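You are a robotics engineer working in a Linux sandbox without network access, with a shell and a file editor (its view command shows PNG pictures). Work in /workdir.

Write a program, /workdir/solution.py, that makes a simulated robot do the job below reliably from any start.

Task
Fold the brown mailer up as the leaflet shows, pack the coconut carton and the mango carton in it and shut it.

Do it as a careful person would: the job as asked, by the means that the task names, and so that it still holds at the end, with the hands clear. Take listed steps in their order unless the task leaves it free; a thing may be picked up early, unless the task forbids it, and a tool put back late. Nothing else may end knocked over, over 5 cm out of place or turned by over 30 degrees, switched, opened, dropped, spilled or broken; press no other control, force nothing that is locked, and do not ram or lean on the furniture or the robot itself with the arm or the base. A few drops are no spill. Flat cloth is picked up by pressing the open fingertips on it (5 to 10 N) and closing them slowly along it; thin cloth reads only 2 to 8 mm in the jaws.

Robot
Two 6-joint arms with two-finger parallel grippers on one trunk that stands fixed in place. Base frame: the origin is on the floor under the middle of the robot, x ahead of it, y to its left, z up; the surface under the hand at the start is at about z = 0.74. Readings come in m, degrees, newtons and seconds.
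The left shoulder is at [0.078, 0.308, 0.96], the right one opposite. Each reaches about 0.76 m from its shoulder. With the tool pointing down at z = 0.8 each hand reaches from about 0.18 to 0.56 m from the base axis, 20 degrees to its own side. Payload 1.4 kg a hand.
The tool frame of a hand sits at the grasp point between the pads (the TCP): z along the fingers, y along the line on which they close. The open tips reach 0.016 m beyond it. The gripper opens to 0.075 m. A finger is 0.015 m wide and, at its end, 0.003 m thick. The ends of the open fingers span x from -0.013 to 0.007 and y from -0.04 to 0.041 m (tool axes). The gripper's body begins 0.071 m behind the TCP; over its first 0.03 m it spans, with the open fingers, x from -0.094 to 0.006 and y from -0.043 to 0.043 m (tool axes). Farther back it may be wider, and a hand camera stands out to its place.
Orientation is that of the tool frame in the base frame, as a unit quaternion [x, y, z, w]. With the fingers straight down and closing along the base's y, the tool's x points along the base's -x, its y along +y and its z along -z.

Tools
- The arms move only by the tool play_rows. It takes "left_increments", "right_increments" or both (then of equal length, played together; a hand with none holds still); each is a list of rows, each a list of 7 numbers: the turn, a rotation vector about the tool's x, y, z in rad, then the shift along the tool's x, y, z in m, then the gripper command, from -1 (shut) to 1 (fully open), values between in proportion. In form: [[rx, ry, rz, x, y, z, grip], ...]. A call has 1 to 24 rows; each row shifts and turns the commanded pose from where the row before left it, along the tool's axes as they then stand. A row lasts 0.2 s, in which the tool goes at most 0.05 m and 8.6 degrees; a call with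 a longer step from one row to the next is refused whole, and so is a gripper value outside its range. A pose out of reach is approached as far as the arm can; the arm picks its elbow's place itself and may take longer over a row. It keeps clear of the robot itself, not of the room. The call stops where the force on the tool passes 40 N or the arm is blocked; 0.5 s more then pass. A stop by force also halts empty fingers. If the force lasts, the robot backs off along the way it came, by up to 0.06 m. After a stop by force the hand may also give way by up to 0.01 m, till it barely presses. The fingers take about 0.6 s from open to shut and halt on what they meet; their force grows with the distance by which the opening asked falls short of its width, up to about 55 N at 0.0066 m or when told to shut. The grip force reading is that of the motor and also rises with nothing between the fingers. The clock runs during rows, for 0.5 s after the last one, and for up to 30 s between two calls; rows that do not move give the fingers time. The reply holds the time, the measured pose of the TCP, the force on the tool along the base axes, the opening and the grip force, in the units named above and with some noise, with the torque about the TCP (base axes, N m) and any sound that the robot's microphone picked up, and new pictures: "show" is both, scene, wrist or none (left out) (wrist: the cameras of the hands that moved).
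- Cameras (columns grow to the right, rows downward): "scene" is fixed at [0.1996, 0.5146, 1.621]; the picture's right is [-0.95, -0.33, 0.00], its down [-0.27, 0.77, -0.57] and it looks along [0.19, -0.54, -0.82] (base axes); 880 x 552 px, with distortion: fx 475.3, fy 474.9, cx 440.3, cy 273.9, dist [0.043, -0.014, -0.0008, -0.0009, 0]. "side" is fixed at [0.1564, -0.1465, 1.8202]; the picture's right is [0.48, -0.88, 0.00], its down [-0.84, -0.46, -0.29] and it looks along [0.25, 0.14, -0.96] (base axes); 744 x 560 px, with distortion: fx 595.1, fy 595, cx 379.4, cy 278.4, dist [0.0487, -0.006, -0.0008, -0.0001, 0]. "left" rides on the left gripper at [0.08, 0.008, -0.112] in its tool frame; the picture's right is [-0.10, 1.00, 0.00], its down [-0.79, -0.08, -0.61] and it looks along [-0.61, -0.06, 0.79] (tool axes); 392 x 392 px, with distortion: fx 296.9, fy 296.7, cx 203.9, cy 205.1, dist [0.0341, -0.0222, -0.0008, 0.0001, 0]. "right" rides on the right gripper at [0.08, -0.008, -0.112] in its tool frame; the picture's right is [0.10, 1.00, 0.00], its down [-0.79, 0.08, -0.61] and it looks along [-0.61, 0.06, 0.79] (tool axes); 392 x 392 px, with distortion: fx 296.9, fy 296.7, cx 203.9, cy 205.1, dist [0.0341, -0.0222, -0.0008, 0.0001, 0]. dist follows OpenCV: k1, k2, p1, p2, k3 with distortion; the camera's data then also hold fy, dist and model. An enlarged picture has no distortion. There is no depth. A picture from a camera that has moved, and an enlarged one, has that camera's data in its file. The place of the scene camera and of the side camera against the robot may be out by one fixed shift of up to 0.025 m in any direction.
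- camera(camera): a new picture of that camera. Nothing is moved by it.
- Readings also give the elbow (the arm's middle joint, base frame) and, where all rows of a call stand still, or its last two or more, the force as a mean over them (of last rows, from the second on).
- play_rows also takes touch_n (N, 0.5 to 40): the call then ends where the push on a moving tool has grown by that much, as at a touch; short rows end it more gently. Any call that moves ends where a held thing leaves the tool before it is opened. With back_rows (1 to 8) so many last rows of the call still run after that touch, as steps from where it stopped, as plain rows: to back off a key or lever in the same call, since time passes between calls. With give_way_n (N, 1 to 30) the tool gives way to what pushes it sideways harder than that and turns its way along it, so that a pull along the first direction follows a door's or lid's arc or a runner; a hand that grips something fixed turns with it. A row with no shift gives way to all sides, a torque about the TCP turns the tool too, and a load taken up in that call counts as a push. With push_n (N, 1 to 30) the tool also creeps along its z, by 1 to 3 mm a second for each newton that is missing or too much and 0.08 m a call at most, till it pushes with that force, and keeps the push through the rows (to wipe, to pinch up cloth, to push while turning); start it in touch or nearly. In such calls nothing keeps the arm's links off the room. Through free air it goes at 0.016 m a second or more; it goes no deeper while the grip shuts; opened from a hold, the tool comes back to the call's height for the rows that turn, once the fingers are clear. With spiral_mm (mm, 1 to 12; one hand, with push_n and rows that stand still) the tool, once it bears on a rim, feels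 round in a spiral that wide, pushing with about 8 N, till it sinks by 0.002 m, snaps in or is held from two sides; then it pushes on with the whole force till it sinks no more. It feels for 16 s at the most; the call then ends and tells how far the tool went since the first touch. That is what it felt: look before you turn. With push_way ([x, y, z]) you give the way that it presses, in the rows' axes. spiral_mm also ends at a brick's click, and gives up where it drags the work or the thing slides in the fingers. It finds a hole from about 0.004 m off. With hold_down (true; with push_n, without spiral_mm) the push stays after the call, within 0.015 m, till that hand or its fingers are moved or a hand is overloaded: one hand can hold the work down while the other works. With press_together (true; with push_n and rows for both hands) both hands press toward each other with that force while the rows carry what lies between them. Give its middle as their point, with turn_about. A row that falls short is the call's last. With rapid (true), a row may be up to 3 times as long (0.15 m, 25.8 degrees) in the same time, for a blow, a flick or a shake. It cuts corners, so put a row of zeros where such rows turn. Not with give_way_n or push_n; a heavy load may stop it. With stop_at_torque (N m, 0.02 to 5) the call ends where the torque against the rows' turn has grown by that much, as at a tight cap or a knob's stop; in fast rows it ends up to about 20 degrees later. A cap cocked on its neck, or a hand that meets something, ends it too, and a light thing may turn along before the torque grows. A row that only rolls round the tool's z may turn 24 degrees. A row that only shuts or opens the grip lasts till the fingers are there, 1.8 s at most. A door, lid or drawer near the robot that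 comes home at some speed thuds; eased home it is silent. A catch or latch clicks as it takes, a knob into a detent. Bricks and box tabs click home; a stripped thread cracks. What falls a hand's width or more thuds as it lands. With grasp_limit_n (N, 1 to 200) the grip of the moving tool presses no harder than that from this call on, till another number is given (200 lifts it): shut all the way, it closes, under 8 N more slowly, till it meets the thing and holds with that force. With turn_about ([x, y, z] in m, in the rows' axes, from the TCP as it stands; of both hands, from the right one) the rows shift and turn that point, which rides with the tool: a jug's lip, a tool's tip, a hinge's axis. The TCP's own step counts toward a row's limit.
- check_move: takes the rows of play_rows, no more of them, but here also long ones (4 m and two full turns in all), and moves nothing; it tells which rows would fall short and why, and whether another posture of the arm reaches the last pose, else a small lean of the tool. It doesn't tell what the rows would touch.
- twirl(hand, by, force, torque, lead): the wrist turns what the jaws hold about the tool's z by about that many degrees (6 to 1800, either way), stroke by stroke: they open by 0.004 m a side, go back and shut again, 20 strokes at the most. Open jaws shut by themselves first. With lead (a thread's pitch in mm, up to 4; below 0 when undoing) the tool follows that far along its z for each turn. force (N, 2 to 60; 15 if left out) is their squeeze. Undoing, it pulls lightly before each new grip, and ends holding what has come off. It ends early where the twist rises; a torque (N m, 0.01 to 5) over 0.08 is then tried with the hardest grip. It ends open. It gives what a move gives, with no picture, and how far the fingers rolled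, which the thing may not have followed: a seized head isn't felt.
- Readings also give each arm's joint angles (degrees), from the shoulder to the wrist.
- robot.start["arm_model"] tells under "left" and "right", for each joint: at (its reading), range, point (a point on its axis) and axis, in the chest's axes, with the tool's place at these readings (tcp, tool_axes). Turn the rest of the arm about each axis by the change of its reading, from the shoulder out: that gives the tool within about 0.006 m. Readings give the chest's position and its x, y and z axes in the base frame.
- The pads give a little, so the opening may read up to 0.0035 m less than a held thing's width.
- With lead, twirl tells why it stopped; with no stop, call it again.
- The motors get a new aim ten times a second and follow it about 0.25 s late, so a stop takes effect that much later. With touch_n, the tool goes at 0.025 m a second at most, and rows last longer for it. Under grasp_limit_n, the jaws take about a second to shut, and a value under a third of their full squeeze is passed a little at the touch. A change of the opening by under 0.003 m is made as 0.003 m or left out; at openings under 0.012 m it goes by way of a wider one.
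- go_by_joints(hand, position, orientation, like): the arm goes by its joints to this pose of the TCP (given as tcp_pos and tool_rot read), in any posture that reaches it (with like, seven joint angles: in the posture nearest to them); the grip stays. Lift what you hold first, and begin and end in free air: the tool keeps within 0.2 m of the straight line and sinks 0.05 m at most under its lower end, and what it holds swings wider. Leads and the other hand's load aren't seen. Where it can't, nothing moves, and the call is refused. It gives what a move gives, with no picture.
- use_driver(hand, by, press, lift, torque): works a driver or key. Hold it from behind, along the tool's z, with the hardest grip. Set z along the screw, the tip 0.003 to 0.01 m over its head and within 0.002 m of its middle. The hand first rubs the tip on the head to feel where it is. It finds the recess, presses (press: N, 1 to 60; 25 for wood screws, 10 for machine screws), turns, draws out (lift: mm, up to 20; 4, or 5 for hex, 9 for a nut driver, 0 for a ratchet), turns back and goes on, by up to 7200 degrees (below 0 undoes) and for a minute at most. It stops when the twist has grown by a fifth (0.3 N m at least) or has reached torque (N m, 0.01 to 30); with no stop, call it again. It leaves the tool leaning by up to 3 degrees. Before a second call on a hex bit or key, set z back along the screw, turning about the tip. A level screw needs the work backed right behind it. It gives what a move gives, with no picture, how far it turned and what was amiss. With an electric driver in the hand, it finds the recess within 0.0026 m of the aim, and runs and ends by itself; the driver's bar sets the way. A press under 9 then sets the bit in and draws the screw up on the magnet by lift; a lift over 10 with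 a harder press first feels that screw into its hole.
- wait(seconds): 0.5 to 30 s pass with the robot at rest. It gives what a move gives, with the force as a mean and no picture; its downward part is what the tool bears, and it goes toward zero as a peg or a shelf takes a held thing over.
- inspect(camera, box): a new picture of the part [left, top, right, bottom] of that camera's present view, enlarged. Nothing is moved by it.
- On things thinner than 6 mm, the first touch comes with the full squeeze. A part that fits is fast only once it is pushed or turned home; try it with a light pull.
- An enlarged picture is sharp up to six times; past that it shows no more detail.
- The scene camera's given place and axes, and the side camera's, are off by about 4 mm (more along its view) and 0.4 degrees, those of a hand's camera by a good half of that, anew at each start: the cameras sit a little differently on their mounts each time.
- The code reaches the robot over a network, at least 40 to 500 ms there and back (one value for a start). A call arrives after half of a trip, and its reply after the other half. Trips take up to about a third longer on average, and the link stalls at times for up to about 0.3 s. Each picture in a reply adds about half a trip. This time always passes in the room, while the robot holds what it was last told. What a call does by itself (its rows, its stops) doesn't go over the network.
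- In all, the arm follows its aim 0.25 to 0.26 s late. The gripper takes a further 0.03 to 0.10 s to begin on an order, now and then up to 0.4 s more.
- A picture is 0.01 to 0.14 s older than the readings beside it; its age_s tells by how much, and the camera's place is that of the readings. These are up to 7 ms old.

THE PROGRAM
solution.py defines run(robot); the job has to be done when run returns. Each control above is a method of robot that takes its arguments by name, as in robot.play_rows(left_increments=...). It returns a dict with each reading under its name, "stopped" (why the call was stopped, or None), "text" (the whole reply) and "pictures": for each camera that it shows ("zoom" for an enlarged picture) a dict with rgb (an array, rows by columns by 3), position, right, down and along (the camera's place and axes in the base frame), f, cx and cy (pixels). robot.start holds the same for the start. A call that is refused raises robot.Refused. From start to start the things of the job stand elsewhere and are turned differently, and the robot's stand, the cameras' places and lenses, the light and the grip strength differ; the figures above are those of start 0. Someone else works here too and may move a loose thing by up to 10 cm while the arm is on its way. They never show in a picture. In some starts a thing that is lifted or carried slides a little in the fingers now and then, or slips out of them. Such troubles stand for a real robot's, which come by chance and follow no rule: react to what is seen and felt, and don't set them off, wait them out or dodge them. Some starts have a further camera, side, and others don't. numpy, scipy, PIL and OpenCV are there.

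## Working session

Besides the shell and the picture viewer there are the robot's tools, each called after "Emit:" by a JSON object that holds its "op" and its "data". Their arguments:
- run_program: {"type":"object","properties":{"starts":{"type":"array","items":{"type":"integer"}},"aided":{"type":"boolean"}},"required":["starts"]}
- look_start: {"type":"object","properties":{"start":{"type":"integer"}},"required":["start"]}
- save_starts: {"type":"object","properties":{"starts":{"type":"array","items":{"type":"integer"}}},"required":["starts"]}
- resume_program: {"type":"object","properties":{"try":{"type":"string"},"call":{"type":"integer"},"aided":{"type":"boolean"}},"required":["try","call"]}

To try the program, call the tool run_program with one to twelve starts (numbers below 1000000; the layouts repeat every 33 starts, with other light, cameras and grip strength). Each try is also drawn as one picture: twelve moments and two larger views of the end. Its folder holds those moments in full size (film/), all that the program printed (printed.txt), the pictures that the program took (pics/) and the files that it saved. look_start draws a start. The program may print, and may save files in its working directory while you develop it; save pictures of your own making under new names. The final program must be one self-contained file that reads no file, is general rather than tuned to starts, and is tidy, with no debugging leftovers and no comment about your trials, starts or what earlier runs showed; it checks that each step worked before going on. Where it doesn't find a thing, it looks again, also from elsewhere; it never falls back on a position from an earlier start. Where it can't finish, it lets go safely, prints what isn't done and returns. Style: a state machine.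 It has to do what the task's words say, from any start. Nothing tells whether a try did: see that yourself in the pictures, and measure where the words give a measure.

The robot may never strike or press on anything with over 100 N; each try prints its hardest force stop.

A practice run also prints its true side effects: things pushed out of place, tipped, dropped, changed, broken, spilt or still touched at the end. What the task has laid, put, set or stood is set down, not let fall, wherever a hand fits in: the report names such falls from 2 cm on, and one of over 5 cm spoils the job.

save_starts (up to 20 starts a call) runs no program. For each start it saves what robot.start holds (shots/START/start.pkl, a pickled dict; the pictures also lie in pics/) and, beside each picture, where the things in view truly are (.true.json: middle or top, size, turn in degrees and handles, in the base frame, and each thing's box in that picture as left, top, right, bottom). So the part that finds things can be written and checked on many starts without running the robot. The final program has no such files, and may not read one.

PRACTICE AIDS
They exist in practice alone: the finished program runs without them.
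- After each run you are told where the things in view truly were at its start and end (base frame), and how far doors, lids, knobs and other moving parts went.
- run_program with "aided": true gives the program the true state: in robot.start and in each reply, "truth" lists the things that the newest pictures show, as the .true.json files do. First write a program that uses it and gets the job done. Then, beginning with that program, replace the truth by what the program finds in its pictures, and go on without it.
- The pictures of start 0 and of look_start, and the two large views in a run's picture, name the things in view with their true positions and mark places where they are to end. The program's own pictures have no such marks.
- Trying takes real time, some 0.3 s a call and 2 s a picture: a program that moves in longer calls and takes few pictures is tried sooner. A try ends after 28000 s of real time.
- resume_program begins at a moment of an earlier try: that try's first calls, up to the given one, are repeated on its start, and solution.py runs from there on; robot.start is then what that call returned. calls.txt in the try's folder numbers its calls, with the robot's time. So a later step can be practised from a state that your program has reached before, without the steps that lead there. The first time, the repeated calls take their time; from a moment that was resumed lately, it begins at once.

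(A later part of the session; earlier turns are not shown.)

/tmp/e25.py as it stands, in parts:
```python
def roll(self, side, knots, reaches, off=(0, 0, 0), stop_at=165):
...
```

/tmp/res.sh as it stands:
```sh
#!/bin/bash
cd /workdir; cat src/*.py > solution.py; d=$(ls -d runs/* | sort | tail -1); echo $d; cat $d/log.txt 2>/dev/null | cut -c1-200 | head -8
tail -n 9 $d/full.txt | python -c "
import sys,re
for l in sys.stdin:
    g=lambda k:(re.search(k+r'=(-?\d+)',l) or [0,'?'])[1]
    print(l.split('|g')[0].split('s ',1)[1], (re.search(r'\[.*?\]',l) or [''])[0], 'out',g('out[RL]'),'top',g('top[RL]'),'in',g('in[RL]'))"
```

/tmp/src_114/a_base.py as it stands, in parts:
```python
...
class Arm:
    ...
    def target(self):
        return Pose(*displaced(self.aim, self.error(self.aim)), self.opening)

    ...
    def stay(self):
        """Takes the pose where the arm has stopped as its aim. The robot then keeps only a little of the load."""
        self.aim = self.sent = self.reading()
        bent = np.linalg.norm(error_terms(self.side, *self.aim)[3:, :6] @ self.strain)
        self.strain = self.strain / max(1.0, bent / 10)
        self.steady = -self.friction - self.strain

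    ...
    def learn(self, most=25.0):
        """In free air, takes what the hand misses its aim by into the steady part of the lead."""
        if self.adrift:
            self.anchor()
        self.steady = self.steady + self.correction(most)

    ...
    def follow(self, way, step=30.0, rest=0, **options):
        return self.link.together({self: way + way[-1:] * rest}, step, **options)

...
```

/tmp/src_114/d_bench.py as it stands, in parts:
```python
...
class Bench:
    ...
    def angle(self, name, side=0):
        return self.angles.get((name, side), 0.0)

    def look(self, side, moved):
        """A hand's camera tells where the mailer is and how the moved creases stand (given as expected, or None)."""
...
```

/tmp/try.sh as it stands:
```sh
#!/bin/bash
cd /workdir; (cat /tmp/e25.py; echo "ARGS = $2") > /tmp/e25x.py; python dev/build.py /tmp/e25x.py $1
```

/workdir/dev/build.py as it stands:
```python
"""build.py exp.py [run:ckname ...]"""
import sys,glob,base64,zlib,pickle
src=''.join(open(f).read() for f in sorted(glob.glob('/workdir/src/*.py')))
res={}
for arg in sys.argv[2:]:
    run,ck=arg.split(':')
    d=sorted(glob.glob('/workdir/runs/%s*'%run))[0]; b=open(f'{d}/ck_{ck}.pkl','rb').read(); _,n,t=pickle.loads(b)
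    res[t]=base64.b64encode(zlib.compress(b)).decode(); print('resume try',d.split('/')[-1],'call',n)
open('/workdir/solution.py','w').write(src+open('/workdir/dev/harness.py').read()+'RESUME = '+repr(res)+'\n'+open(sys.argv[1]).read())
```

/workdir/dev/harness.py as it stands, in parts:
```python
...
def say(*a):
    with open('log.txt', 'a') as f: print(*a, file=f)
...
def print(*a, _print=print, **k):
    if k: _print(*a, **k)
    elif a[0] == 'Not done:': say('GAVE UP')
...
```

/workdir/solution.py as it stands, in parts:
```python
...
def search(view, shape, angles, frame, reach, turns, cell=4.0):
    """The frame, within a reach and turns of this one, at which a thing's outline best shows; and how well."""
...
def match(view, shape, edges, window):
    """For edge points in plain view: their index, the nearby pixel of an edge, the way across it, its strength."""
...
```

View /tmp/peek.png

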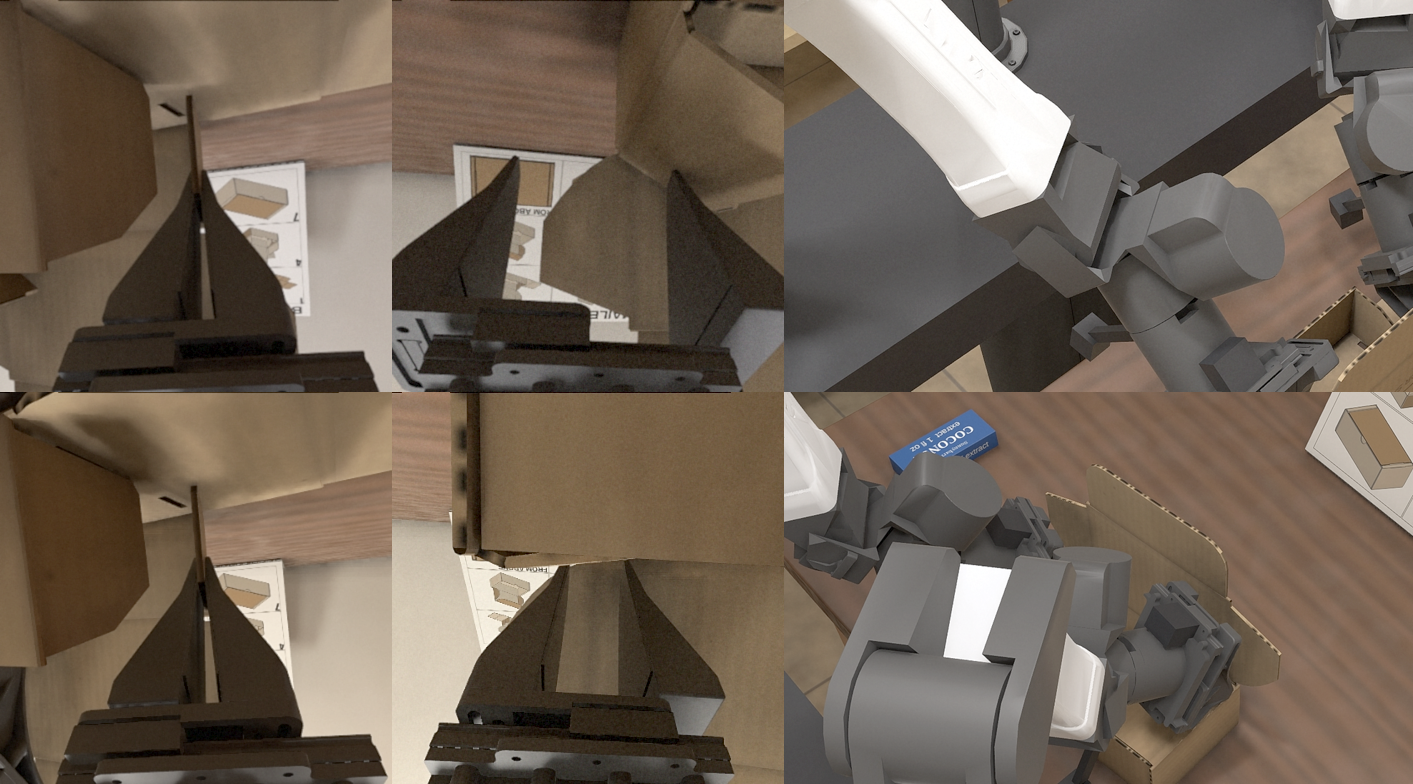

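```bash
cd /workdir && cat > /tmp/rolls.py <<'EOF'
import sys,re,glob
for pat in sys.argv[1:]:
  for d in sorted(glob.glob('/workdir/runs/'+pat)):
    try: L=open(d+'/full.txt').read().split('\n')
    except OSError: continue
    v=re.search(r'reach = np.interp\(angle, (.*\))\)',open(d+'/solution.py').read())
    for i,l in enumerate(L):
        m=re.match(r'\d+ roll in the (\w)',l)
        if m:
            S=m[1].upper(); out=[]
            for x in L[i+1:i+40]:
                g=lambda k:(re.search(k+S+r'=(-?\d+)',x) or [0,None])[1]
                if x.startswith('#') and f's {S.lower()} tip' in x and g('out') and int(g('out'))>=78 and g('top') and g('in'):
                    out.append((int(g('top')),int(g('in'))))
                if len(out)>=8: break
            print(d.split('/')[-1],S,v and v[1].split('), ')[1],' '.join('%d/%d'%o for o in out))
EOF
python /tmp/rolls.py '09[3-9]*' '10[01]*' '103*' '115*' | awk 'NF>6' | cut -c1-130 | head -60
```

```text
094_start1018 R (45, 26, 26, 45) 8/16 29/25 55/25 80/24 87/29 98/33 99/49 92/70
094_start1039 R (45, 26, 26, 45) 10/14 35/23 54/23 79/23 89/26 98/34 99/47 99/61
094_start1041 R (45, 26, 26, 45) 6/16 32/25 51/25 68/33 70/49 84/52 98/50 98/61
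094_start1053 R (45, 26, 26, 45) 9/22 25/32 45/32 70/32 83/35 94/38 98/47 98/62
099_start1018 R (45, 14, 13, 24, 45) 8/16 36/23 60/23 86/24 84/27 86/49 98/51 98/62
099_start1018 L (45, 14, 13, 24, 45) 15/18 40/20 67/20 88/20 84/26 95/38 99/48 98/62
100_start1039 R (45, 14, 13, 24, 45) 10/13 37/20 54/20 88/20 86/24 88/46 98/49 95/66
100_start1039 L (45, 14, 13, 24, 45) 11/16 43/19 67/19 89/19 82/32 81/54 98/56 97/64
101_start1041 R (45, 14, 13, 24, 45) 6/17 37/21 55/21 82/23 83/27 80/55 97/54 95/65
101_start1041 L (45, 14, 13, 24, 45) 12/12 31/13 59/14 88/16 87/22 85/46 98/52 97/65
103_start189389 R (45, 14, 13, 24, 45) 8/17 36/24 52/24 83/24 81/30 82/52 98/51 96/65
103_start189389 L (45, 14, 13, 24, 45) 12/14 22/14 56/14 90/17 86/25 75/59 98/58 98/63
103_start732438 R (45, 14, 13, 24, 45) 8/17 33/25 50/25 76/25 80/32 81/54 98/52 99/61
103_start732438 L (45, 14, 13, 24, 45) 13/9 18/9 21/8 60/5 91/19 98/38 98/51 98/63
103_start732455 R (45, 14, 13, 24, 45) 8/16 35/23 50/23 75/23 83/27 83/48 98/52 96/65
103_start732455 L (45, 14, 13, 24, 45) 10/12 18/11 46/11 84/14 89/21 98/31 98/50 97/64
103_start889504 R (45, 14, 13, 24, 45) 8/16 35/20 60/22 83/22 83/28 77/59 95/58 98/64
103_start889504 L (45, 14, 13, 24, 45) 9/14 31/18 57/18 86/19 85/24 90/41 98/50 96/65
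115_start217582 R (45, 26, 26, 45) 10/30 16/40 36/46 62/46 71/50 80/55 96/54 98/61
115_start889504 R (45, 26, 26, 45) 8/18 31/28 48/28 75/28 86/31 98/34 98/47 97/64
```

```bash
cd /workdir && for d in runs/095* runs/096* runs/097* runs/098*; do echo "== $d $(grep -o 'reach = np.interp(angle.*' $d/solution.py | tail -1)"; cat $d/full.txt 2>/dev/null | grep -v "^[0-9]" | python -c "
import sys,re
o=[]
for l in sys.stdin:
    g=lambda k:(re.search(k+r'=(-?[\d.]+)',l) or [0,'?'])[1]
    for S in 'RL':
        if f's {S.lower()} tip' in l and g('out'+S)!='?' and float(g('out'+S))>75: o.append(S+g('top'+S)+'/'+g('in'+S))
print(' '.join(o[:14]))"; done; /tmp/try.sh 115_start217582:15 "((105, 126, 150, 190), (45, 17, 21, 45), (0, 0, 0))"
```

```text
== runs/095_start1053 reach = np.interp(angle, (105, 128, 165, 190), (45, 26, 26, 45))
R13/43 R19/55 R22/78 R12/109 R6/126 R15/134 R27/134 R27/133 R39/129 R55/124 R54/122 R53/122 R54/122 R57/121
== runs/096_start1053 reach = np.interp(angle, (105, 128, 140, 250), (45, 24, 28, 46))
R12/39 R18/55 R18/82 R12/108 R14/125 R14/135 R25/134 R44/127 R44/126 R57/123 R58/122 R58/122 R58/121 R59/120
== runs/097_start1053 reach = np.interp(angle, (105, 128, 155, 190), (45, 15, 15, 45))
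R15/43 R21/51 R36/63 R28/96 R31/107 R31/118 R31/131 R42/127 R43/127 R55/124 R54/124 R56/122 R59/120 R69/110
== runs/098_start1053 reach = np.interp(angle, (105, 128, 145, 200, 245), (45, 14, 13, 24, 45))
R16/44 R21/51 R46/54 R51/87 R60/94 R60/105 R60/113 R58/121 R58/120 R58/120 R59/120 R75/105 R90/90 R90/89
resume try 115_start217582 call 414
```

Emit:
{"op": "resume_program", "data": {"try": "115_start217582", "call": 414, "aided": true}}

```text
start 217582: the program ran to its end; ended at 909 s after 13 calls; force stops 0; side effects: mailer left back ear is still touched; mailer right side is still touched; mailer right inner is still touched; picture: runs/119_start217582/film.png
truly, at the start (base frame, m): brown mailer middle [0.358, 0.045, 0.741], turned -161.0 degrees; coconut carton middle [0.395, 0.316, 0.75], turned -37.0 degrees; brown mailer inside top [0.359, 0.042, 0.743], turned -161.0 degrees; mango carton middle [0.389, -0.369, 0.75], turned 75.0 degrees; brown mailer right lid wing middle [0.314, -0.154, 0.741], turned to 0.0 degrees (shut 90.0, open 0.0); brown mailer right back ear middle [0.277, -0.074, 0.741], turned to 0.0 degrees (shut 90.0, open 0.0); brown mailer lid middle [0.414, -0.12, 0.741], turned to -0.0 degrees (shut 90.0, open 0.0); brown mailer back wall middle [0.386, -0.038, 0.741], turned to -0.0 degrees (shut 90.0, open 0.0); brown mailer tuck flap middle [0.441, -0.198, 0.741], turned to -0.0 degrees (shut 90.0, open 0.0); brown mailer right outer wall middle [0.239, 0.005, 0.741], turned to -0.0 degrees (shut 90.0, open 0.0); brown mailer right wall top middle [0.206, -0.006, 0.741], turned to -0.0 degrees (shut 90.0, open 0.0); brown mailer right inner wall middle [0.174, -0.017, 0.741], turned to -0.0 degrees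 (shut 90.0, open 0.0); brown mailer left lid wing middle [0.514, -0.086, 0.741], turned to 0.0 degrees (shut 90.0, open 0.0); brown mailer left back ear middle [0.494, 0.0, 0.741], turned to 0.0 degrees (shut 90.0, open 0.0); brown mailer right front ear middle [0.221, 0.09, 0.741], turned to -0.0 degrees (shut 90.0, open 0.0); brown mailer front wall middle [0.33, 0.128, 0.741], turned to 0.0 degrees (shut 90.0, open 0.0)
truly, at the end (base frame, m): brown mailer middle [0.392, -0.001, 0.741], turned -89.0 degrees; coconut carton middle [0.459, 0.382, 0.75], turned 1.0 degrees; brown mailer inside top [0.396, -0.001, 0.743], turned -89.0 degrees; mango carton middle [0.386, -0.368, 0.75], turned 76.0 degrees; brown mailer right outer wall middle [0.393, -0.094, 0.773], turned to 90.0 degrees (shut 90.0, open 0.0); brown mailer right back ear middle [0.425, -0.09, 0.772], turned to 89.6 degrees (shut 90.0, open 0.0); brown mailer left back ear middle [0.424, 0.096, 0.772], turned to 75.3 degrees (shut 90.0, open 0.0); brown mailer right wall top middle [0.393, -0.09, 0.804], turned to 98.6 degrees (shut 90.0, open 0.0); brown mailer right front ear middle [0.36, -0.09, 0.772], turned to 90.9 degrees (shut 90.0, open 0.0); brown mailer left front ear middle [0.359, 0.089, 0.772], turned to 89.4 degrees (shut 90.0, open 0.0); brown mailer left outer wall middle [0.391, 0.124, 0.742], turned to 0.0 degrees (shut 90.0, open 0.0); brown mailer left wall top middle [0.39, 0.159, 0.742], turned to -0.0 degrees (shut 90.0, open 0.0); brown mailer left lid wing middle [0.451, 0.105, 0.86], turned to 0.6 degrees (shut 90.0, open 0.0); brown mailer back wall middle [0.449, 0.0, 0.773], turned to 88.1 degrees (shut 90.0, open 0.0); brown mailer right lid wing middle [0.453, -0.105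, 0.86], turned to 0.0 degrees (shut 90.0, open 0.0); brown mailer left inner wall middle [0.39, 0.193, 0.742], turned to 0.0 degrees (shut 90.0, open 0.0)
truly, parts that move: brown mailer right lid wing turns from 90 (shut) to 0 (open) degrees: 0 at the start, 0 to 0 on the way, 0 at the end; brown mailer right back ear turns from 90 (shut) to 0 (open) degrees: 0 at the start, 0 to 90.1 on the way, 89.6 at the end; brown mailer lid turns from 90 (shut) to 0 (open) degrees: -0 at the start, -0.1 to -0 on the way, -0.1 at the end; brown mailer back wall turns from 90 (shut) to 0 (open) degrees: -0 at the start, -0 to 88.1 on the way, 88.1 at the end; brown mailer tuck flap turns from 90 (shut) to 0 (open) degrees: -0 at the start, -0 to -0 on the way, -0 at the end; brown mailer right outer wall turns from 90 (shut) to 0 (open) degrees: -0 at the start, -0 to 90.4 on the way, 90 at the end; brown mailer right wall top turns from 90 (shut) to 0 (open) degrees: -0 at the start, -0 to 98.6 on the way, 98.6 at the end; brown mailer right inner wall turns from 90 (shut) to 0 (open) degrees: -0 at the start, -0 to 61 on the way, 61 at the end
```

```bash
/tmp/res.sh
```

```text
runs/119_start217582
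r tip 164 28 109 |e -5 5 3 |F 1 -1 2  [392 -1 1 -89/0] out 61 top 8 in 27
r tip 127 24 96 |e -4 1 1 |F 2 -1 3  [392 -1 1 -89/0] out 82 top 11 in 31
r tip 114 22 85 |e 0 -1 0 |F 4 -1 4  [392 -1 1 -89/0] out 90 top 17 in 40
r tip 99 22 79 |e 3 -1 -1 |F 3 -1 4  [392 -1 1 -89/0] out 90 top 39 in 42
r tip 81 23 63 |e 1 -0 -0 |F 1 -1 3  [392 -1 1 -89/0] out 90 top 62 in 42
r tip 78 25 52 |e 3 2 2 |F -1 0 3  [392 -1 1 -89/0] out 83 top 74 in 46
r tip 74 22 37 |e -0 -1 -1 |F -0 -0 2  [392 -1 1 -89/0] out 89 top 86 in 49
r tip 78 21 29 |e -0 -2 -0 |F -0 -1 4  [392 -1 1 -89/0] out 90 top 98 in 50
r tip 82 22 23 |e -2 -1 -0 |F 1 -5 7  [392 -1 1 -89/0] out 90 top 99 in 61
```

```bash
cd /workdir && for d in runs/095* runs/096* runs/097* runs/098*; do echo "== $d"; head -c 700 $d/log.txt | cut -c1-170 | head -7; head -1 $d/full.txt | cut -c1-100; sed -n '/^def experiment/,$p' $d/solution.py | tail -n +3 | grep -v "^RESUME" | head -14 | cut -c1-140; done 2>/dev/null | head -70; ls runs/094_start1053 | tr '\n' ' '
```

```text
== runs/095_start1053
  look R [378 2 -85] off -1 -0 -0.2 a0.73 outR=37/? inR=26/23 topR=-1/4 
#443 1234s r tip 83 22 23 |e -1 -1 1 |F 1 -1 4 |g 24 STOP stopped in row 2 (right hand): the held thing left the tool; the comma  [369 1 1 -85/0] back=90 beL=75 beR=90 fe
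#446 1238s r tip 91 25 23 |e 1 2 2 |F -2 1 0 |g 8 STOP stopped in row 3 (right hand): the held thing left the tool; the comma  [371 1 2 -85/0] back=90 beL=74 beR=90 feL=9
#448 1242s r tip 89 23 21 |e -1 0 2 |F -1 0 2 |g 13 STOP stopped in row 1 (right hand): the held thing left the tool; the comma  [370 1 1 -85/0] back=90 beL=74 beR=90 feL
#451 1246s r 
#427 1200s r tip 167 -20 150 |e -0 1 0 |F 1 -1 -1 |g 75 |O -1 -2 6  [368 1 1 -85/0] back=90 beL=75 f
Dev.all = True
def experiment(job):
    job.link.readings.update({k: v for k, v in job.link.robot.start.items() if k != 'pictures'})
    for a in job.arms:
        steady = a.steady; a.stay(); a.adrift = a.side > 0
    R = job.arms[1]; R.learn(); R.follow([R.target()], rest=2); R.learn()
    job.look(1, {('outer', 1): 42, ('inner', 1): 25, ('rim', 1): 6})
    job.dev_state = 'roll in the right side'
    job.roll_side(1)
    r = job.link.call('wait', seconds=2); say(state_text(r))
== runs/096_start1053
  look R [378 1 -85] off -0 -1 -0.3 a0.70 outR=37/? inR=26/23 topR=-1/4 
#444 1236s r tip 87 25 23 |e -3 2 2 |F 1 -0 1 |g 15 STOP stopped in row 4 (right hand): the held thing left the tool; the comma  [369 0 1 -85/0] back=90 beL=74 beR=90 feL
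#446 1239s r tip 90 25 22 |e -0 2 1 |F -0 -1 -1 |g 8 STOP stopped in row 2 (right hand): the held thing left the tool; the comma  [370 1 2 -85/0] back=90 beL=74 beR=90 fe
#462 1264s r tip 90 23 12 |e -0 0 0 |F 2 -8 29 |g 10 heard: click, click [369 2 2 -85/0] back=90 beL=75 beR=90 feL=92 feR=90 inR=98 outR=90 topR=83
[369 2 2 -85/0] back=90 beL=75 beR=90 feL=92 feR=90 inR=96 outR=90 t
#427 1200s r tip 168 -20 150 |e -0 0 -0 |F 1 -2 0 |g 75 |O -1 -1 7  [368 1 1 -85/0] back=90 beL=75 f
Dev.all = True
def experiment(job):
    job.link.readings.update({k: v for k, v in job.link.robot.start.items() if k != 'pictures'})
    for a in job.arms:
        steady = a.steady; a.stay(); a.adrift = a.side > 0
    R = job.arms[1]; R.learn(); R.follow([R.target()], rest=2); R.learn()
    job.look(1, {('outer', 1): 42, ('inner', 1): 25, ('rim', 1): 6})
    job.dev_state = 'roll in the right side'
    job.roll_side(1)
    r = job.link.call('wait', seconds=2); say(state_text(r))
== runs/097_start1053
  look R [378 1 -85] off -0 -1 -0.3 a0.71 outR=38/? inR=24/23 topR=1/4 
#444 1235s r tip 86 24 21 |e -3 1 -0 |F 0 -1 2 |g 17 STOP stopped in row 4 (right hand): the held thing left the tool; the comma  [369 1 1 -85/0] back=90 beL=74 beR=90 fe
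#446 1238s r tip 90 22 21 |e -0 -1 -0 |F -2 1 -2 |g 8 STOP stopped in row 3 (right hand): the held thing left the tool; the comma  [368 0 2 -85/0] back=90 beL=74 beR=90 f
#453 1252s r tip 90 27 16 |e 0 4 3 |F 1 -4 7 |g 8 STOP stopped in row 3 (right hand): the held thing left the tool; the comma  [370 1 2 -85/0] back=89 beL=74 beR=90 feL=9
#457 1258s r
#427 1200s r tip 168 -20 150 |e -0 0 -0 |F 1 -2 0 |g 75 |O -1 -1 7  [368 1 1 -85/0] back=90 beL=75 f
Dev.all = True
def experiment(job):
    job.link.readings.update({k: v for k, v in job.link.robot.start.items() if k != 'pictures'})
    for a in job.arms:
        steady = a.steady; a.stay(); a.adrift = a.side > 0
    R = job.arms[1]; R.learn(); R.follow([R.target()], rest=2); R.learn()
    job.look(1, {('outer', 1): 42, ('inner', 1): 25, ('rim', 1): 6})
    job.dev_state = 'roll in the right side'
    job.roll_side(1)
    r = job.link.call('wait', seconds=2); say(state_text(r))
== runs/098_start1053
  look R [378 1 -85] off -0 -1 -0.3 a0.70 outR=37/? inR=26/23 topR=-1/4 
#446 1239s r tip 88 24 20 |e -2 1 1 |F -0 -1 2 |g 10 STOP stopped in row 3 (right hand): the held thing left the tool; the comma  [370 1 1 -85/0] back=90 beL=74 beR=90 fe
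#450 1245s r tip 91 24 12 |e 1 1 1 |F 3 -8 26 |g 10 heard: click, click [370 1 2 -85/0] back=90 beL=74 beR=90 feL=92 feR=90 inR=90 outR=90 topR=90
[369 0 1 -85/0] back=90 beL=74 beR=90 feL=92 feR=90 inR=90 outR=90 topR=90
#427 1200s r tip 168 -20 150 |e -0 0 -0 |F 1 -2 0 |g 75 |O -1 -1 7  [368 1 1 -85/0] back=90 beL=75 f
Dev.all = True
def experiment(job):
    job.link.readings.update({k: v for k, v in job.link.robot.start.items() if k != 'pictures'})
    for a in job.arms:
        steady = a.steady; a.stay(); a.adrift = a.side > 0
    R = job.arms[1]; R.learn(); R.follow([R.target()], rest=2); R.learn()
    job.look(1, {('outer', 1): 42, ('inner', 1): 25, ('rim', 1): 6})
    job.dev_state = 'roll in the right side'
    job.roll_side(1)
    r = job.link.call('wait', seconds=2); say(state_text(r))
calls.txt ck_0.pkl ck_1.pkl ck_10.pkl ck_11.pkl ck_12.pkl ck_13.pkl ck_14.pkl ck_15.pkl ck_16.pkl ck_2.pkl ck_3.pkl ck_4.pkl ck_5.pkl ck_6.pkl ck_7.pkl ck_8.pkl ck_9.pkl data.pkl film film.png full.txt log.txt out.pkl pics printed.txt solution.py 
```

```bash
cd /workdir && sed -n '/^def roll/,/^def experiment/p' /tmp/e25.py | head -n -1 > /tmp/roll_fn.py; cat /tmp/roll_fn.py > /tmp/e26.py; cat >> /tmp/e26.py <<'EOF'
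def experiment(job):
    job.link.readings.update({k: v for k, v in job.link.robot.start.items() if k != 'pictures'})
    for a in job.arms:
        a.stay(); a.adrift = a.side > 0
    R = job.arms[1]; R.learn(); R.follow([R.target()], rest=2); R.learn()
    say('stored', job.angle('outer', 1), job.angle('rim', 1), job.angle('inner', 1))
    job.look(1, {('outer', 1): 42, ('inner', 1): 12, ('rim', 1): 6})
    roll(job, 1, (105, 128, 145, 200, 245), (45, 14, 13, 24, 45))
EOF
python dev/build.py /tmp/e26.py 115_start217582:15
grep -h "look.* in[RL]=" runs/09[49]*/log.txt runs/10[013]*/log.txt runs/115*/log.txt runs/08*/log.txt 2>/dev/null | grep -o " \(top\|in\)[RL]=[-0-9]*/[-0-9?]*" | tr -d '\n' | sed 's/ in/\nin/g' | awk -F'[=/ ]' '$2<40 && $2!=""{printf "%s:%s/%s,%s/%s  ", $1,$2,$3,$5,$6}' | cut -c1-2500
```

```text
resume try 115_start217582 call 414
inR:19/11,-4/3  inR:23/10,-7/6  inR:19/11,-7/1  inR:28/14,-9/4  inL:10/10,0/3  inL:0/10,7/1  inL:-5/7,17/7  inR:15/12,-0/3  inL:-4/8,14/6  inR:10/12,4/4  inL:-19/4,26/7  inR:11/11,2/3  inL:-4/7,12/5  inR:14/11,-1/4  inL:-13/9,23/4  inR:8/14,5/?  inR:15/20,7/5  inR:11/12,3/3  inR:20/10,-7/3  inL:-2/10,14/6  inR:10/11,3/3  inL:0/7,10/6  inR:12/12,1/3  inL:-10/4,19/9  inR:8/17,6/1  inL:-6/3,14/8  inR:14/15,5/3  inL:-11/7,22/6  inR:9/13,2/1  inL:-7/7,17/6  inR:14/11,-0/3  inL:-4/5,13/7  inR:17/10,-3/4  inL:-9/6,18/6  inR:10/12,1/1  inL:-15/3,22/8  inR:15/12,1/4  inL:-5/8,15/5  inR:17/11,-2/4  inL:-0/7,10/7  inR:17/11,-0/3  inL:-4/?,6/?  inL:-3/15,20/6  inR:15/9,-4/1  inL:17/10,-5/4  inR:9/11,3/4  inL:-3/6,10/5  inR:6/10,3/3  inL:-0/9,9/4  inR:12/14,4/1  inL:1/7,10/7  inR:14/10,-1/4  inL:1/8,7/4  inR:11/14,6/3  inL:-7/7,17/5  inR:12/21,7/?  inR:35/22,-12/1  inL:-10/4,19/8  inR:20/15,-2/3  inL:-2/9,11/4  inR:12/10,-1/1  inL:-18/6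,28/7  inR:19/11,-6/1  inL:2/8,6/3  inR:4/10,4/1  inL:3/4,7/7  inR:5/11,4/1  inL:-6/6,17/6  
```

Emit:
{"op": "resume_program", "data": {"try": "114_start217582", "call": 406, "aided": true}}

```text
start 217582: the program ran to its end; ended at 907 s after 19 calls; force stops 1, the hardest at 45 N; side effects: mailer left back ear is still touched; mailer right side is still touched; mailer right inner is still touched; picture: runs/120_start217582/film.png
truly, at the start (base frame, m): brown mailer middle [0.358, 0.045, 0.741], turned -161.0 degrees; coconut carton middle [0.395, 0.316, 0.75], turned -37.0 degrees; brown mailer inside top [0.359, 0.042, 0.743], turned -161.0 degrees; mango carton middle [0.389, -0.369, 0.75], turned 75.0 degrees; brown mailer right lid wing middle [0.314, -0.154, 0.741], turned to 0.0 degrees (shut 90.0, open 0.0); brown mailer right back ear middle [0.277, -0.074, 0.741], turned to 0.0 degrees (shut 90.0, open 0.0); brown mailer lid middle [0.414, -0.12, 0.741], turned to -0.0 degrees (shut 90.0, open 0.0); brown mailer back wall middle [0.386, -0.038, 0.741], turned to -0.0 degrees (shut 90.0, open 0.0); brown mailer tuck flap middle [0.441, -0.198, 0.741], turned to -0.0 degrees (shut 90.0, open 0.0); brown mailer right outer wall middle [0.239, 0.005, 0.741], turned to -0.0 degrees (shut 90.0, open 0.0); brown mailer right wall top middle [0.206, -0.006, 0.741], turned to -0.0 degrees (shut 90.0, open 0.0); brown mailer right inner wall middle [0.174, -0.017, 0.741], turned to -0.0 degrees (shut 90.0, open 0.0); brown mailer left lid wing middle [0.514, -0.086, 0.741], turned to 0.0 degrees (shut 90.0, open 0.0); brown mailer left back ear middle [0.494, 0.0, 0.741], turned to 0.0 degrees (shut 90.0, open 0.0);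 brown mailer right front ear middle [0.221, 0.09, 0.741], turned to -0.0 degrees (shut 90.0, open 0.0); brown mailer front wall middle [0.33, 0.128, 0.741], turned to 0.0 degrees (shut 90.0, open 0.0)
truly, at the end (base frame, m): brown mailer middle [0.396, 0.005, 0.741], turned -85.0 degrees; coconut carton middle [0.461, 0.382, 0.75], turned 1.0 degrees; brown mailer inside top [0.4, 0.005, 0.743], turned -85.0 degrees; mango carton middle [0.384, -0.369, 0.75], turned 76.0 degrees; brown mailer left back ear middle [0.421, 0.105, 0.772], turned to 71.8 degrees (shut 90.0, open 0.0); brown mailer right inner wall middle [0.403, -0.069, 0.797], turned to 112.3 degrees (shut 90.0, open 0.0); brown mailer right back ear middle [0.435, -0.083, 0.772], turned to 89.0 degrees (shut 90.0, open 0.0); brown mailer right wall top middle [0.405, -0.096, 0.807], turned to 12.1 degrees (shut 90.0, open 0.0); brown mailer right outer wall middle [0.405, -0.092, 0.773], turned to 82.2 degrees (shut 90.0, open 0.0); brown mailer left front ear middle [0.358, 0.093, 0.771], turned to 88.4 degrees (shut 90.0, open 0.0); brown mailer left outer wall middle [0.386, 0.129, 0.742], turned to 0.1 degrees (shut 90.0, open 0.0); brown mailer right lid wing middle [0.461, -0.095, 0.86], turned to 0.0 degrees (shut 90.0, open 0.0); brown mailer right front ear middle [0.373, -0.085, 0.771], turned to 94.9 degrees (shut 90.0, open 0.0); brown mailer left wall top middle [0.383, 0.164, 0.742], turned to -0.1 degrees (shut 90.0, open 0.0); brown mailer left lid wing middle [0.444, 0.114, 0.86], turned to 0.6 degrees (shut 90.0, open 0.0); brown mailer back wall middle [0.453, 0.01, 0.773], turned to 90.1 degrees (shut 90.0, open 0.0)
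truly, parts that move: brown mailer right lid wing turns from 90 (shut) to 0 (open) degrees: 0 at the start, 0 to 0 on the way, 0 at the end; brown mailer right back ear turns from 90 (shut) to 0 (open) degrees: 0 at the start, 0 to 150.6 on the way, 89 at the end; brown mailer lid turns from 90 (shut) to 0 (open) degrees: -0 at the start, -0.1 to -0 on the way, -0.1 at the end; brown mailer back wall turns from 90 (shut) to 0 (open) degrees: -0 at the start, -0 to 90.3 on the way, 90.1 at the end; brown mailer tuck flap turns from 90 (shut) to 0 (open) degrees: -0 at the start, -0 to -0 on the way, 0 at the end; brown mailer right outer wall turns from 90 (shut) to 0 (open) degrees: -0 at the start, -0 to 90.4 on the way, 82.2 at the end; brown mailer right wall top turns from 90 (shut) to 0 (open) degrees: -0 at the start, -0.1 to 18.6 on the way, 12.1 at the end; brown mailer right inner wall turns from 90 (shut) to 0 (open) degrees: -0 at the start, -0 to 114.2 on the way, 112.3 at the end
```

```bash
/tmp/res.sh
```

```text
runs/120_start217582
stored 41.25449778035749 6.636218861805428 15.326091531094411
  look R [385 -3 -89] off 1 -2 0.4 a0.68 outR=38/? inR=14/22 topR=6/4 
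#433 907s r tip 78 52 57 |e -6 29 34 |F 2 -1 4 |g 45 STOP stopped in row 2 (right hand): the force on the tool passed its limit   [396 5 2 -85/0] back=90 beL=72 beR=89 feL=88 feR=98 inR=112 outR=81 to
FAILED stopped in row 2 (right hand): the force on the tool passed its limit at 45 N 
r tip 175 26 106 |e -4 3 3 |F 2 -1 0  [390 3 1 -88/0] out 54 top 8 in 30
r tip 139 22 102 |e 1 -1 -1 |F 2 -1 3  [390 3 1 -88/0] out 69 top 12 in 40
r tip 115 22 82 |e -6 -1 -1 |F 4 -1 4  [390 3 1 -88/0] out 90 top 15 in 50
r tip 112 24 78 |e -1 1 -1 |F 1 -1 6  [390 3 1 -88/0] out 90 top 18 in 62
r tip 108 23 71 |e 3 -0 0 |F 0 0 3  [390 3 1 -88/0] out 78 top 19 in 89
r tip 91 32 65 |e 6 9 7 |F 2 -3 9  [392 2 1 -87/0] out 70 top 15 in 103
r tip 84 40 60 |e 6 17 14 |F 2 -0 12  [392 2 1 -87/0] out 80 top 14 in 108
r tip 84 44 52 |e 4 21 21 |F 8 -13 34  [393 3 2 -86/0] out 82 top 7 in 114
r tip 78 52 57 |e -6 29 34 |F 2 -1 4  [396 5 2 -85/0] out 81 top 10 in 112
```

```bash
cd /workdir && cat > /tmp/bends.py <<'EOF'
import sys,re,glob
for pat in sys.argv[1:]:
  for d in sorted(glob.glob('/workdir/runs/'+pat)):
    try: L=open(d+'/full.txt').read().split('\n')
    except OSError: continue
    for i,l in enumerate(L):
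        m=re.match(r'\d+ bend the (right|left) side',l)
        if m:
            S=m[1][0].upper(); out=[]
            for x in L[i+1:i+60]:
                if not x.startswith('#'): break
                g=lambda k:(re.search(k+S+r'=(-?\d+)',x) or [0,'0'])[1]
                t='%s/%s/%s'%(g('out'),g('top'),g('in'))
                if f's {S.lower()} tip' in x and t!='0/0/0' and (not out or out[-1]!=t): out.append(t)
            print(d.split('/')[-1][:15],S,' '.join(out))
EOF
python /tmp/bends.py '115*' '094*' '103*' | cut -c1-200; sed -n 151,166p src/c_fold.py; sed -n '/^9 bend the right side/,/^10 /p' runs/115_start217582/full.txt | sed 's/\[[^]]*\] //; s/\(be\|fe\|w\)[LR]=[-0-9]* //g; s/front=[0-9]* //; s/|O[^a-z]*//' | cut -c1-110 | head -28
```

```text
115_start217582 R 0/15/21 0/15/25 0/3/9 0/2/9 0/17/33 0/0/14
115_start217582 R 0/0/14 0/0/9 0/15/39 0/16/43 0/4/20 4/5/21 14/10/30 32/10/30 48/12/32 65/11/32 74/12/35 40/5/20
115_start889504 R 0/15/26 9/15/28 0/3/12 6/5/14 17/10/21 36/10/21 54/10/20 70/9/19 83/9/19 44/3/12
094_start1018 R 0/15/21 0/15/27 0/3/10 6/6/14 18/10/19 37/11/19 55/9/17 72/9/17 84/9/17 46/3/11
094_start1039 R 0/18/21 0/18/25 0/5/9 6/8/12 19/13/18 36/12/17 55/12/16 71/11/15 84/11/15 46/6/10
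094_start1041 R 0/15/20 0/15/27 0/0/11 8/4/14 20/8/19 37/8/20 55/8/18 72/7/17 85/6/17 46/0/11
094_start1053 R 0/16/23 0/16/34 0/4/14 4/5/15 14/10/23 33/11/24 51/11/24 68/10/23 81/10/23 42/4/14
103_start189389 R 0/15/21 0/15/29 0/3/11 7/5/14 18/10/20 36/10/20 54/9/19 71/9/19 82/9/19 44/3/12
103_start189389 L 0/17/19 0/18/23 0/5/8 6/7/10 14/15/18 29/16/20 51/13/15 69/12/15 82/12/14 44/6/8 0/6/8
103_start732438 R 0/15/20 8/15/29 0/3/12 6/5/14 16/10/21 36/11/22 52/10/21 69/10/20 81/9/20 44/4/12
103_start732438 L 2/15/15 0/20/17 0/4/2 6/8/5 14/16/12 32/17/13 53/13/9 71/13/9 84/12/8 44/7/4 0/7/4
103_start732455 R 0/15/23 0/16/28 0/3/11 6/6/14 17/10/20 37/10/20 54/9/18 70/9/18 83/9/18 45/3/11
103_start732455 L 0/16/17 0/17/20 0/2/4 6/6/8 18/12/14 30/16/18 52/12/13 69/11/12 82/10/12 44/5/7 0/5/7
103_start889504 R 0/15/23 0/15/28 0/3/11 7/5/14 18/10/19 38/10/20 54/9/18 71/9/18 83/9/17 45/4/11
103_start889504 L 0/15/20 0/15/24 0/0/7 7/6/11 15/13/19 32/14/21 53/11/17 70/10/15 82/10/15 45/4/9 0/4/9
        way = [self.pose(crease.at(length + beyond, 0, -level), axes, SPAN, crease.out) for beyond in (8, 4, -12)]
        self.arm.follow(way + [self.under(crease, length - 14, each, 1) for each in arc(10, angle)], step=6)

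    def straddle(self, crease, length, now, angle):
        """Takes a flap that stands well open between the jaws, and swings it up to an angle."""
        outside = self.under(crease, length + 22, now, 9)
        self.arrive([outside.moved(70 * UP), outside], 2.5)
        way = [self.under(crease, length - 14, each, 1) for each in arc(now, max(now, angle))]
        self.arm.follow([self.under(crease, length - 14, now, 9)] + way, step=6)

    def raise_ear(self, ear, now):
        if now > 20:
            self.straddle(ear, EAR, now, 52)
        else:
            self.peel(ear, EAR, 25, 30)
            self.scoop(ear, EAR, 52)
9 bend the right side #260 558s
#261 562s r tip 216 -4 102 |e 1 1 0 |F 0 2 0 |g 32 front=85
#262 563s r tip 214 -3 45 |e -2 2 1 |F 0 -0 1 |g 32 front=85
#263 565s r tip 216 -6 17 |e -1 -1 1 |F 0 1 1 |g 32 front=85
#264 566s r tip 216 -6 13 |e -1 -1 -2 |F 1 2 0 |g 32 front=85
#265 567s r tip 216 -3 16 |e -0 2 1 |F -1 1 -1 |g 32 front=85
#266 568s r tip 216 -6 14 |e 0 -1 -1 |F -1 2 -1 |g 32 front=85
#267 570s r tip 216 -6 3 |e -0 -1 4 |F 2 -0 18 |g 32 front=85
#268 576s r tip 194 -6 40 |e 26 -1 -7 |F 8 2 3 |g 33 inR=21 topR=15
#269 577s r tip 191 -6 44 |e 23 -1 -3 |F 8 0 3 |g 33 inR=25 topR=15
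#270 579s r tip 226 -5 22 |e 2 0 -1 |F -1 0 1 |g 32 inR=9 topR=3
#271 582s r tip 228 -5 25 |e 2 0 -1 |F -0 -2 2 |g 32 inR=9 topR=3
#272 583s r tip 226 -5 26 |e -0 -0 0 |F -1 -1 4 |g 32 inR=9 topR=3
#273 585s r tip 220 -4 26 |e -6 1 15 |F 1 1 11 |g 31 inR=9 topR=3
#274 588s r tip 207 -8 24 |e 13 -3 -8 |F 8 0 -0 |g 32 inR=9 topR=2
#275 590s r tip 188 -8 60 |e 9 -1 -5 |F 5 4 2 |g 32 inR=33 topR=17
#276 592s r tip 144 -18 94 |e -10 -5 4 |F -0 2 -1 |g 32 inR=14
#277 594s r tip 120 -18 106 |e -5 -2 -0 |F 1 -1 -1 |g 32 inR=14
#278 596s r tip 92 -15 114 |e -1 0 1 |F 1 -2 0 |g 32 inR=14
#279 597s r tip 70 -14 113 |e 1 1 -1 |F 2 -2 -1 |g 32 front=85
#281 606s r tip 174 -9 80 |e 3 5 -2 |F -1 -1 0 |g 32 inR=14
#282 608s r tip 174 -9 143 |e 3 5 0 |F -1 0 -1 |g 32 inR=14
#283 610s r tip 139 -73 139 |e -1 -3 -1 |F -0 1 1 |g 75 inR=14
#285 614s r tip 171 -23 148 |e 1 -3 -2 |F -2 1 0 |g 75 inR=14
9 bend the right side (again) #286 614s
#287 619s r tip 216 -7 102 |e 1 -2 0 |F -0 0 0 |g 32 inR=14
#288 621s r tip 219 -7 42 |e 2 -2 -2 |F -1 -0 0 |g 32 inR=14
#289 622s r tip 215 -5 15 |e -1 0 -0 |F -0 -1 1 |g 32 inR=14
```

```bash
cd /workdir && python /tmp/bends.py '07*' '08*' '09[0-3]*' | awk '{m=0; for(i=3;i<=NF;i++){split($i,a,"/"); if(a[3]>m)m=a[3]}; split($NF,z,"/"); printf "%s %s max%d end%s/%s%s", $1,$2,m,z[1],z[3], (NR%4?" | ":"\n")}' | sed 's/_start/:/g' | cut -c1-200; echo; for d in runs/115_start889504 runs/094_start1018 runs/094_start1053; do sed -n '/^9 bend the right side/,/^10 /p' $d/full.txt | sed 's/\[[^]]*\] //; s/\(be\|fe\|w\)[LR]=[-0-9]* //g; s/front=[0-9]* //; s/|O[^a-z]*//' | grep -A7 "e 2[0-9] " | tail -8| cut -c1-90; echo; done; sed -n '/^9 bend the right side (again)/,/^10 /p' runs/115_start217582/full.txt | sed 's/\[[^]]*\] //; s/\(be\|fe\|w\)[LR]=[-0-9]* //g; s/front=[0-9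]* //; s/|O[^a-z]*//' | sed -n 6,16p | cut -c1-90
```

```text
072:10 R max43 end42/20 | 072:11 R max43 end43/19 | 072:13 R max43 end42/19 | 072:19 R max34 end43/15
072:28 R max40 end43/17 | 072:28 L max33 end0/14 | 072:30 R max34 end45/14 | 072:30 L max28 end0/11
072:4 R max42 end41/18 | 072:4 L max28 end0/11 | 072:6 R max38 end42/16 | 073:13 L max15 end0/0
078:13 L max19 end0/6 | 079:1 R max28 end46/12 | 079:1 L max20 end0/7 | 079:12 R max27 end47/11
079:18 R max28 end44/11 | 079:18 L max15 end0/3 | 079:19 R max33 end43/13 | 079:19 L max15 end0/3
079:2 R max28 end44/11 | 079:2 L max27 end0/11 | 079:3 R max26 end46/10 | 079:3 L max17 end0/4
079:5 R max27 end44/11 | 079:5 L max16 end0/3 | 079:7 R max30 end44/12 | 079:7 L max15 end4/15
079:7 L max16 end0/3 | 079:8 R max28 end44/11 | 079:8 L max15 end0/0 | 079:9 R max36 end43/15
079:9 L max17 end0/4 | 081:0 R max26 end45/10 | 081:0 L max25 end0/10 | 081:10 R max28 end46/11
081:10 L max21 end0/7 | 081:11 R max30 end44/12 | 081:11 L max17 end0/4 | 081:13 R max40 end42/17
081:13 L max15 end0/3 | 081:14 R max35 end44/15 | 081:14 L max21 end0/7 | 081:15 R max30 end45/13
081:15 L max21 end0/7 | 081:16 R max28 end44/11 | 081:16 L max18 end0/5 | 081:17 R max26 end45/10
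081:17 L max19 end0/6 | 081:20 R max30 end45/12 | 081:20 L max15 end0/3 | 081:21 R max30 end44/12
081:21 L max23 end0/8 | 081:4 R max28 end45/11 | 081:4 L max20 end0/7 | 081:6 R max28 end46/11
081:6 L max15 end0/0 | 081:6 L max36 end0/15 | 082:12 R max23 end46/9 | 082:12 L max25 end0/10
082:22 R max28 end45/11 | 082:22 L max18 end0/6 | 082:23 R max25 end46/10 | 082:23 L max23 end0/9
082:24 R max27 end45/14 | 082:24 L max19 end0/7 | 082:25 R max27 end45/10 | 082:25 L max22 end0/8
082:26 R max34 end44/14 | 082:26 L max20 end0/7 | 082:27 R max30 end0/21 | 082:27 R max48 end37/22
082:27 L max17 end0/4 | 082:28 R max35 end44/15 | 082:28 L max23 end0/9 | 082:29 R max26 end47/10
082:29 L max20 end0/6 | 082:30 R max27 end47/11 | 082:30 L max23 end0/8 | 082:31 R max26 end46/10
082:31 L max16 end0/4 | 082:32 R max27 end46/11 | 082:32 L max20 end0/6 | 

#286 678s r tip 190 -5 42 |e 22 0 -5 |F 4 1 1 |g 33 inR=26 topR=15
#287 680s r tip 177 -5 47 |e 9 -0 -1 |F 2 0 -1 |g 33 inR=28 outR=9 topR=15
#288 682s r tip 225 -3 24 |e 1 2 1 |F 0 0 1 |g 32 inR=12 topR=3
#289 685s r tip 227 -3 26 |e 1 2 -1 |F -1 -1 1 |g 32 inR=12 topR=3
#290 686s r tip 226 -4 26 |e -0 1 1 |F -0 -2 1 |g 32 inR=12 topR=3
#291 688s r tip 223 -6 17 |e -3 -1 6 |F 3 -2 6 |g 32 inR=12 topR=3
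#292 692s r tip 193 -6 32 |e -1 -1 1 |F 0 0 -2 |g 32 inR=14 outR=6 topR=5
#293 694s r tip 178 -8 64 |e -1 -1 -0 |F 1 3 -2 |g 32 inR=21 outR=17 topR=10

#297 704s r tip 189 -6 43 |e 21 -1 -5 |F 6 0 1 |g 33 inR=27 topR=15
#298 706s r tip 223 -5 22 |e -0 0 -1 |F 0 -0 1 |g 32 inR=10 topR=3
#299 709s r tip 228 -4 23 |e 2 1 -3 |F 0 -2 2 |g 32 inR=10 topR=3
#300 710s r tip 226 -5 24 |e -0 0 -1 |F 0 -1 0 |g 32 inR=10 topR=3
#301 712s r tip 226 -6 27 |e 0 -1 1 |F -1 -2 0 |g 32 inR=10 topR=3
#302 714s r tip 225 -6 17 |e -1 -1 6 |F 3 -0 6 |g 32 inR=10 topR=3
#303 717s r tip 191 -7 31 |e -3 -2 -1 |F 1 1 -1 |g 32 inR=14 outR=6 topR=6
#304 719s r tip 178 -9 66 |e -1 -2 1 |F 1 2 -1 |g 32 inR=19 outR=18 topR=10

#305 749s r tip 191 -5 42 |e 23 -0 -5 |F 6 1 3 |g 33 inR=23 topR=16
#306 751s r tip 182 -6 46 |e 13 -1 -1 |F 3 1 0 |g 32 inR=34 topR=16
#307 753s r tip 225 -5 24 |e 1 -0 1 |F 1 0 0 |g 32 inR=14 topR=4
#308 756s r tip 228 -3 27 |e 2 2 1 |F -1 -1 2 |g 32 inR=14 topR=4
#309 757s r tip 226 -5 28 |e -0 0 2 |F 1 -1 4 |g 32 inR=14 topR=4
#310 758s r tip 225 -5 28 |e -1 0 2 |F 2 0 6 |g 32 inR=14 topR=4
#311 759s r tip 225 -5 28 |e -1 0 2 |F 5 0 7 |g 31 inR=14 topR=4
#312 760s r tip 225 -5 28 |e -1 0 2 |F 2 -2 9 |g 31 inR=14 topR=4

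#291 630s r tip 181 -6 43 |e 13 -1 -4 |F 3 0 1 |g 32 inR=39 topR=15
#292 632s r tip 176 -6 46 |e 8 -1 -1 |F 3 0 -1 |g 32 inR=43 topR=16
#293 633s r tip 222 -7 24 |e -2 -2 1 |F -1 -1 1 |g 32 inR=20 topR=4
#294 636s r tip 226 -4 27 |e 0 1 0 |F -2 -2 1 |g 32 inR=20 topR=4
#295 637s r tip 226 -5 26 |e -0 -0 0 |F -2 -2 1 |g 32 inR=20 topR=4
#296 639s r tip 221 -2 26 |e -5 3 15 |F 0 3 13 |g 32 inR=20 topR=4
#297 642s r tip 191 -7 32 |e -3 -2 0 |F -0 0 -2 |g 32 inR=21 outR=4 topR=5
#298 644s r tip 175 -10 65 |e -3 -3 -0 |F 1 2 -1 |g 32 inR=30 outR=14 topR=10
#299 646s r tip 154 -15 92 |e -1 -2 2 |F 1 3 -1 |g 32 inR=30 outR=32 topR=10
#300 648s r tip 124 -15 106 |e -1 1 -0 |F 3 -3 -1 |g 32 inR=32 outR=48 topR=12
#301 650s r tip 92 -13 116 |e -0 2 2 |F 4 -2 1 |g 32 inR=32 outR=65 topR=11
```

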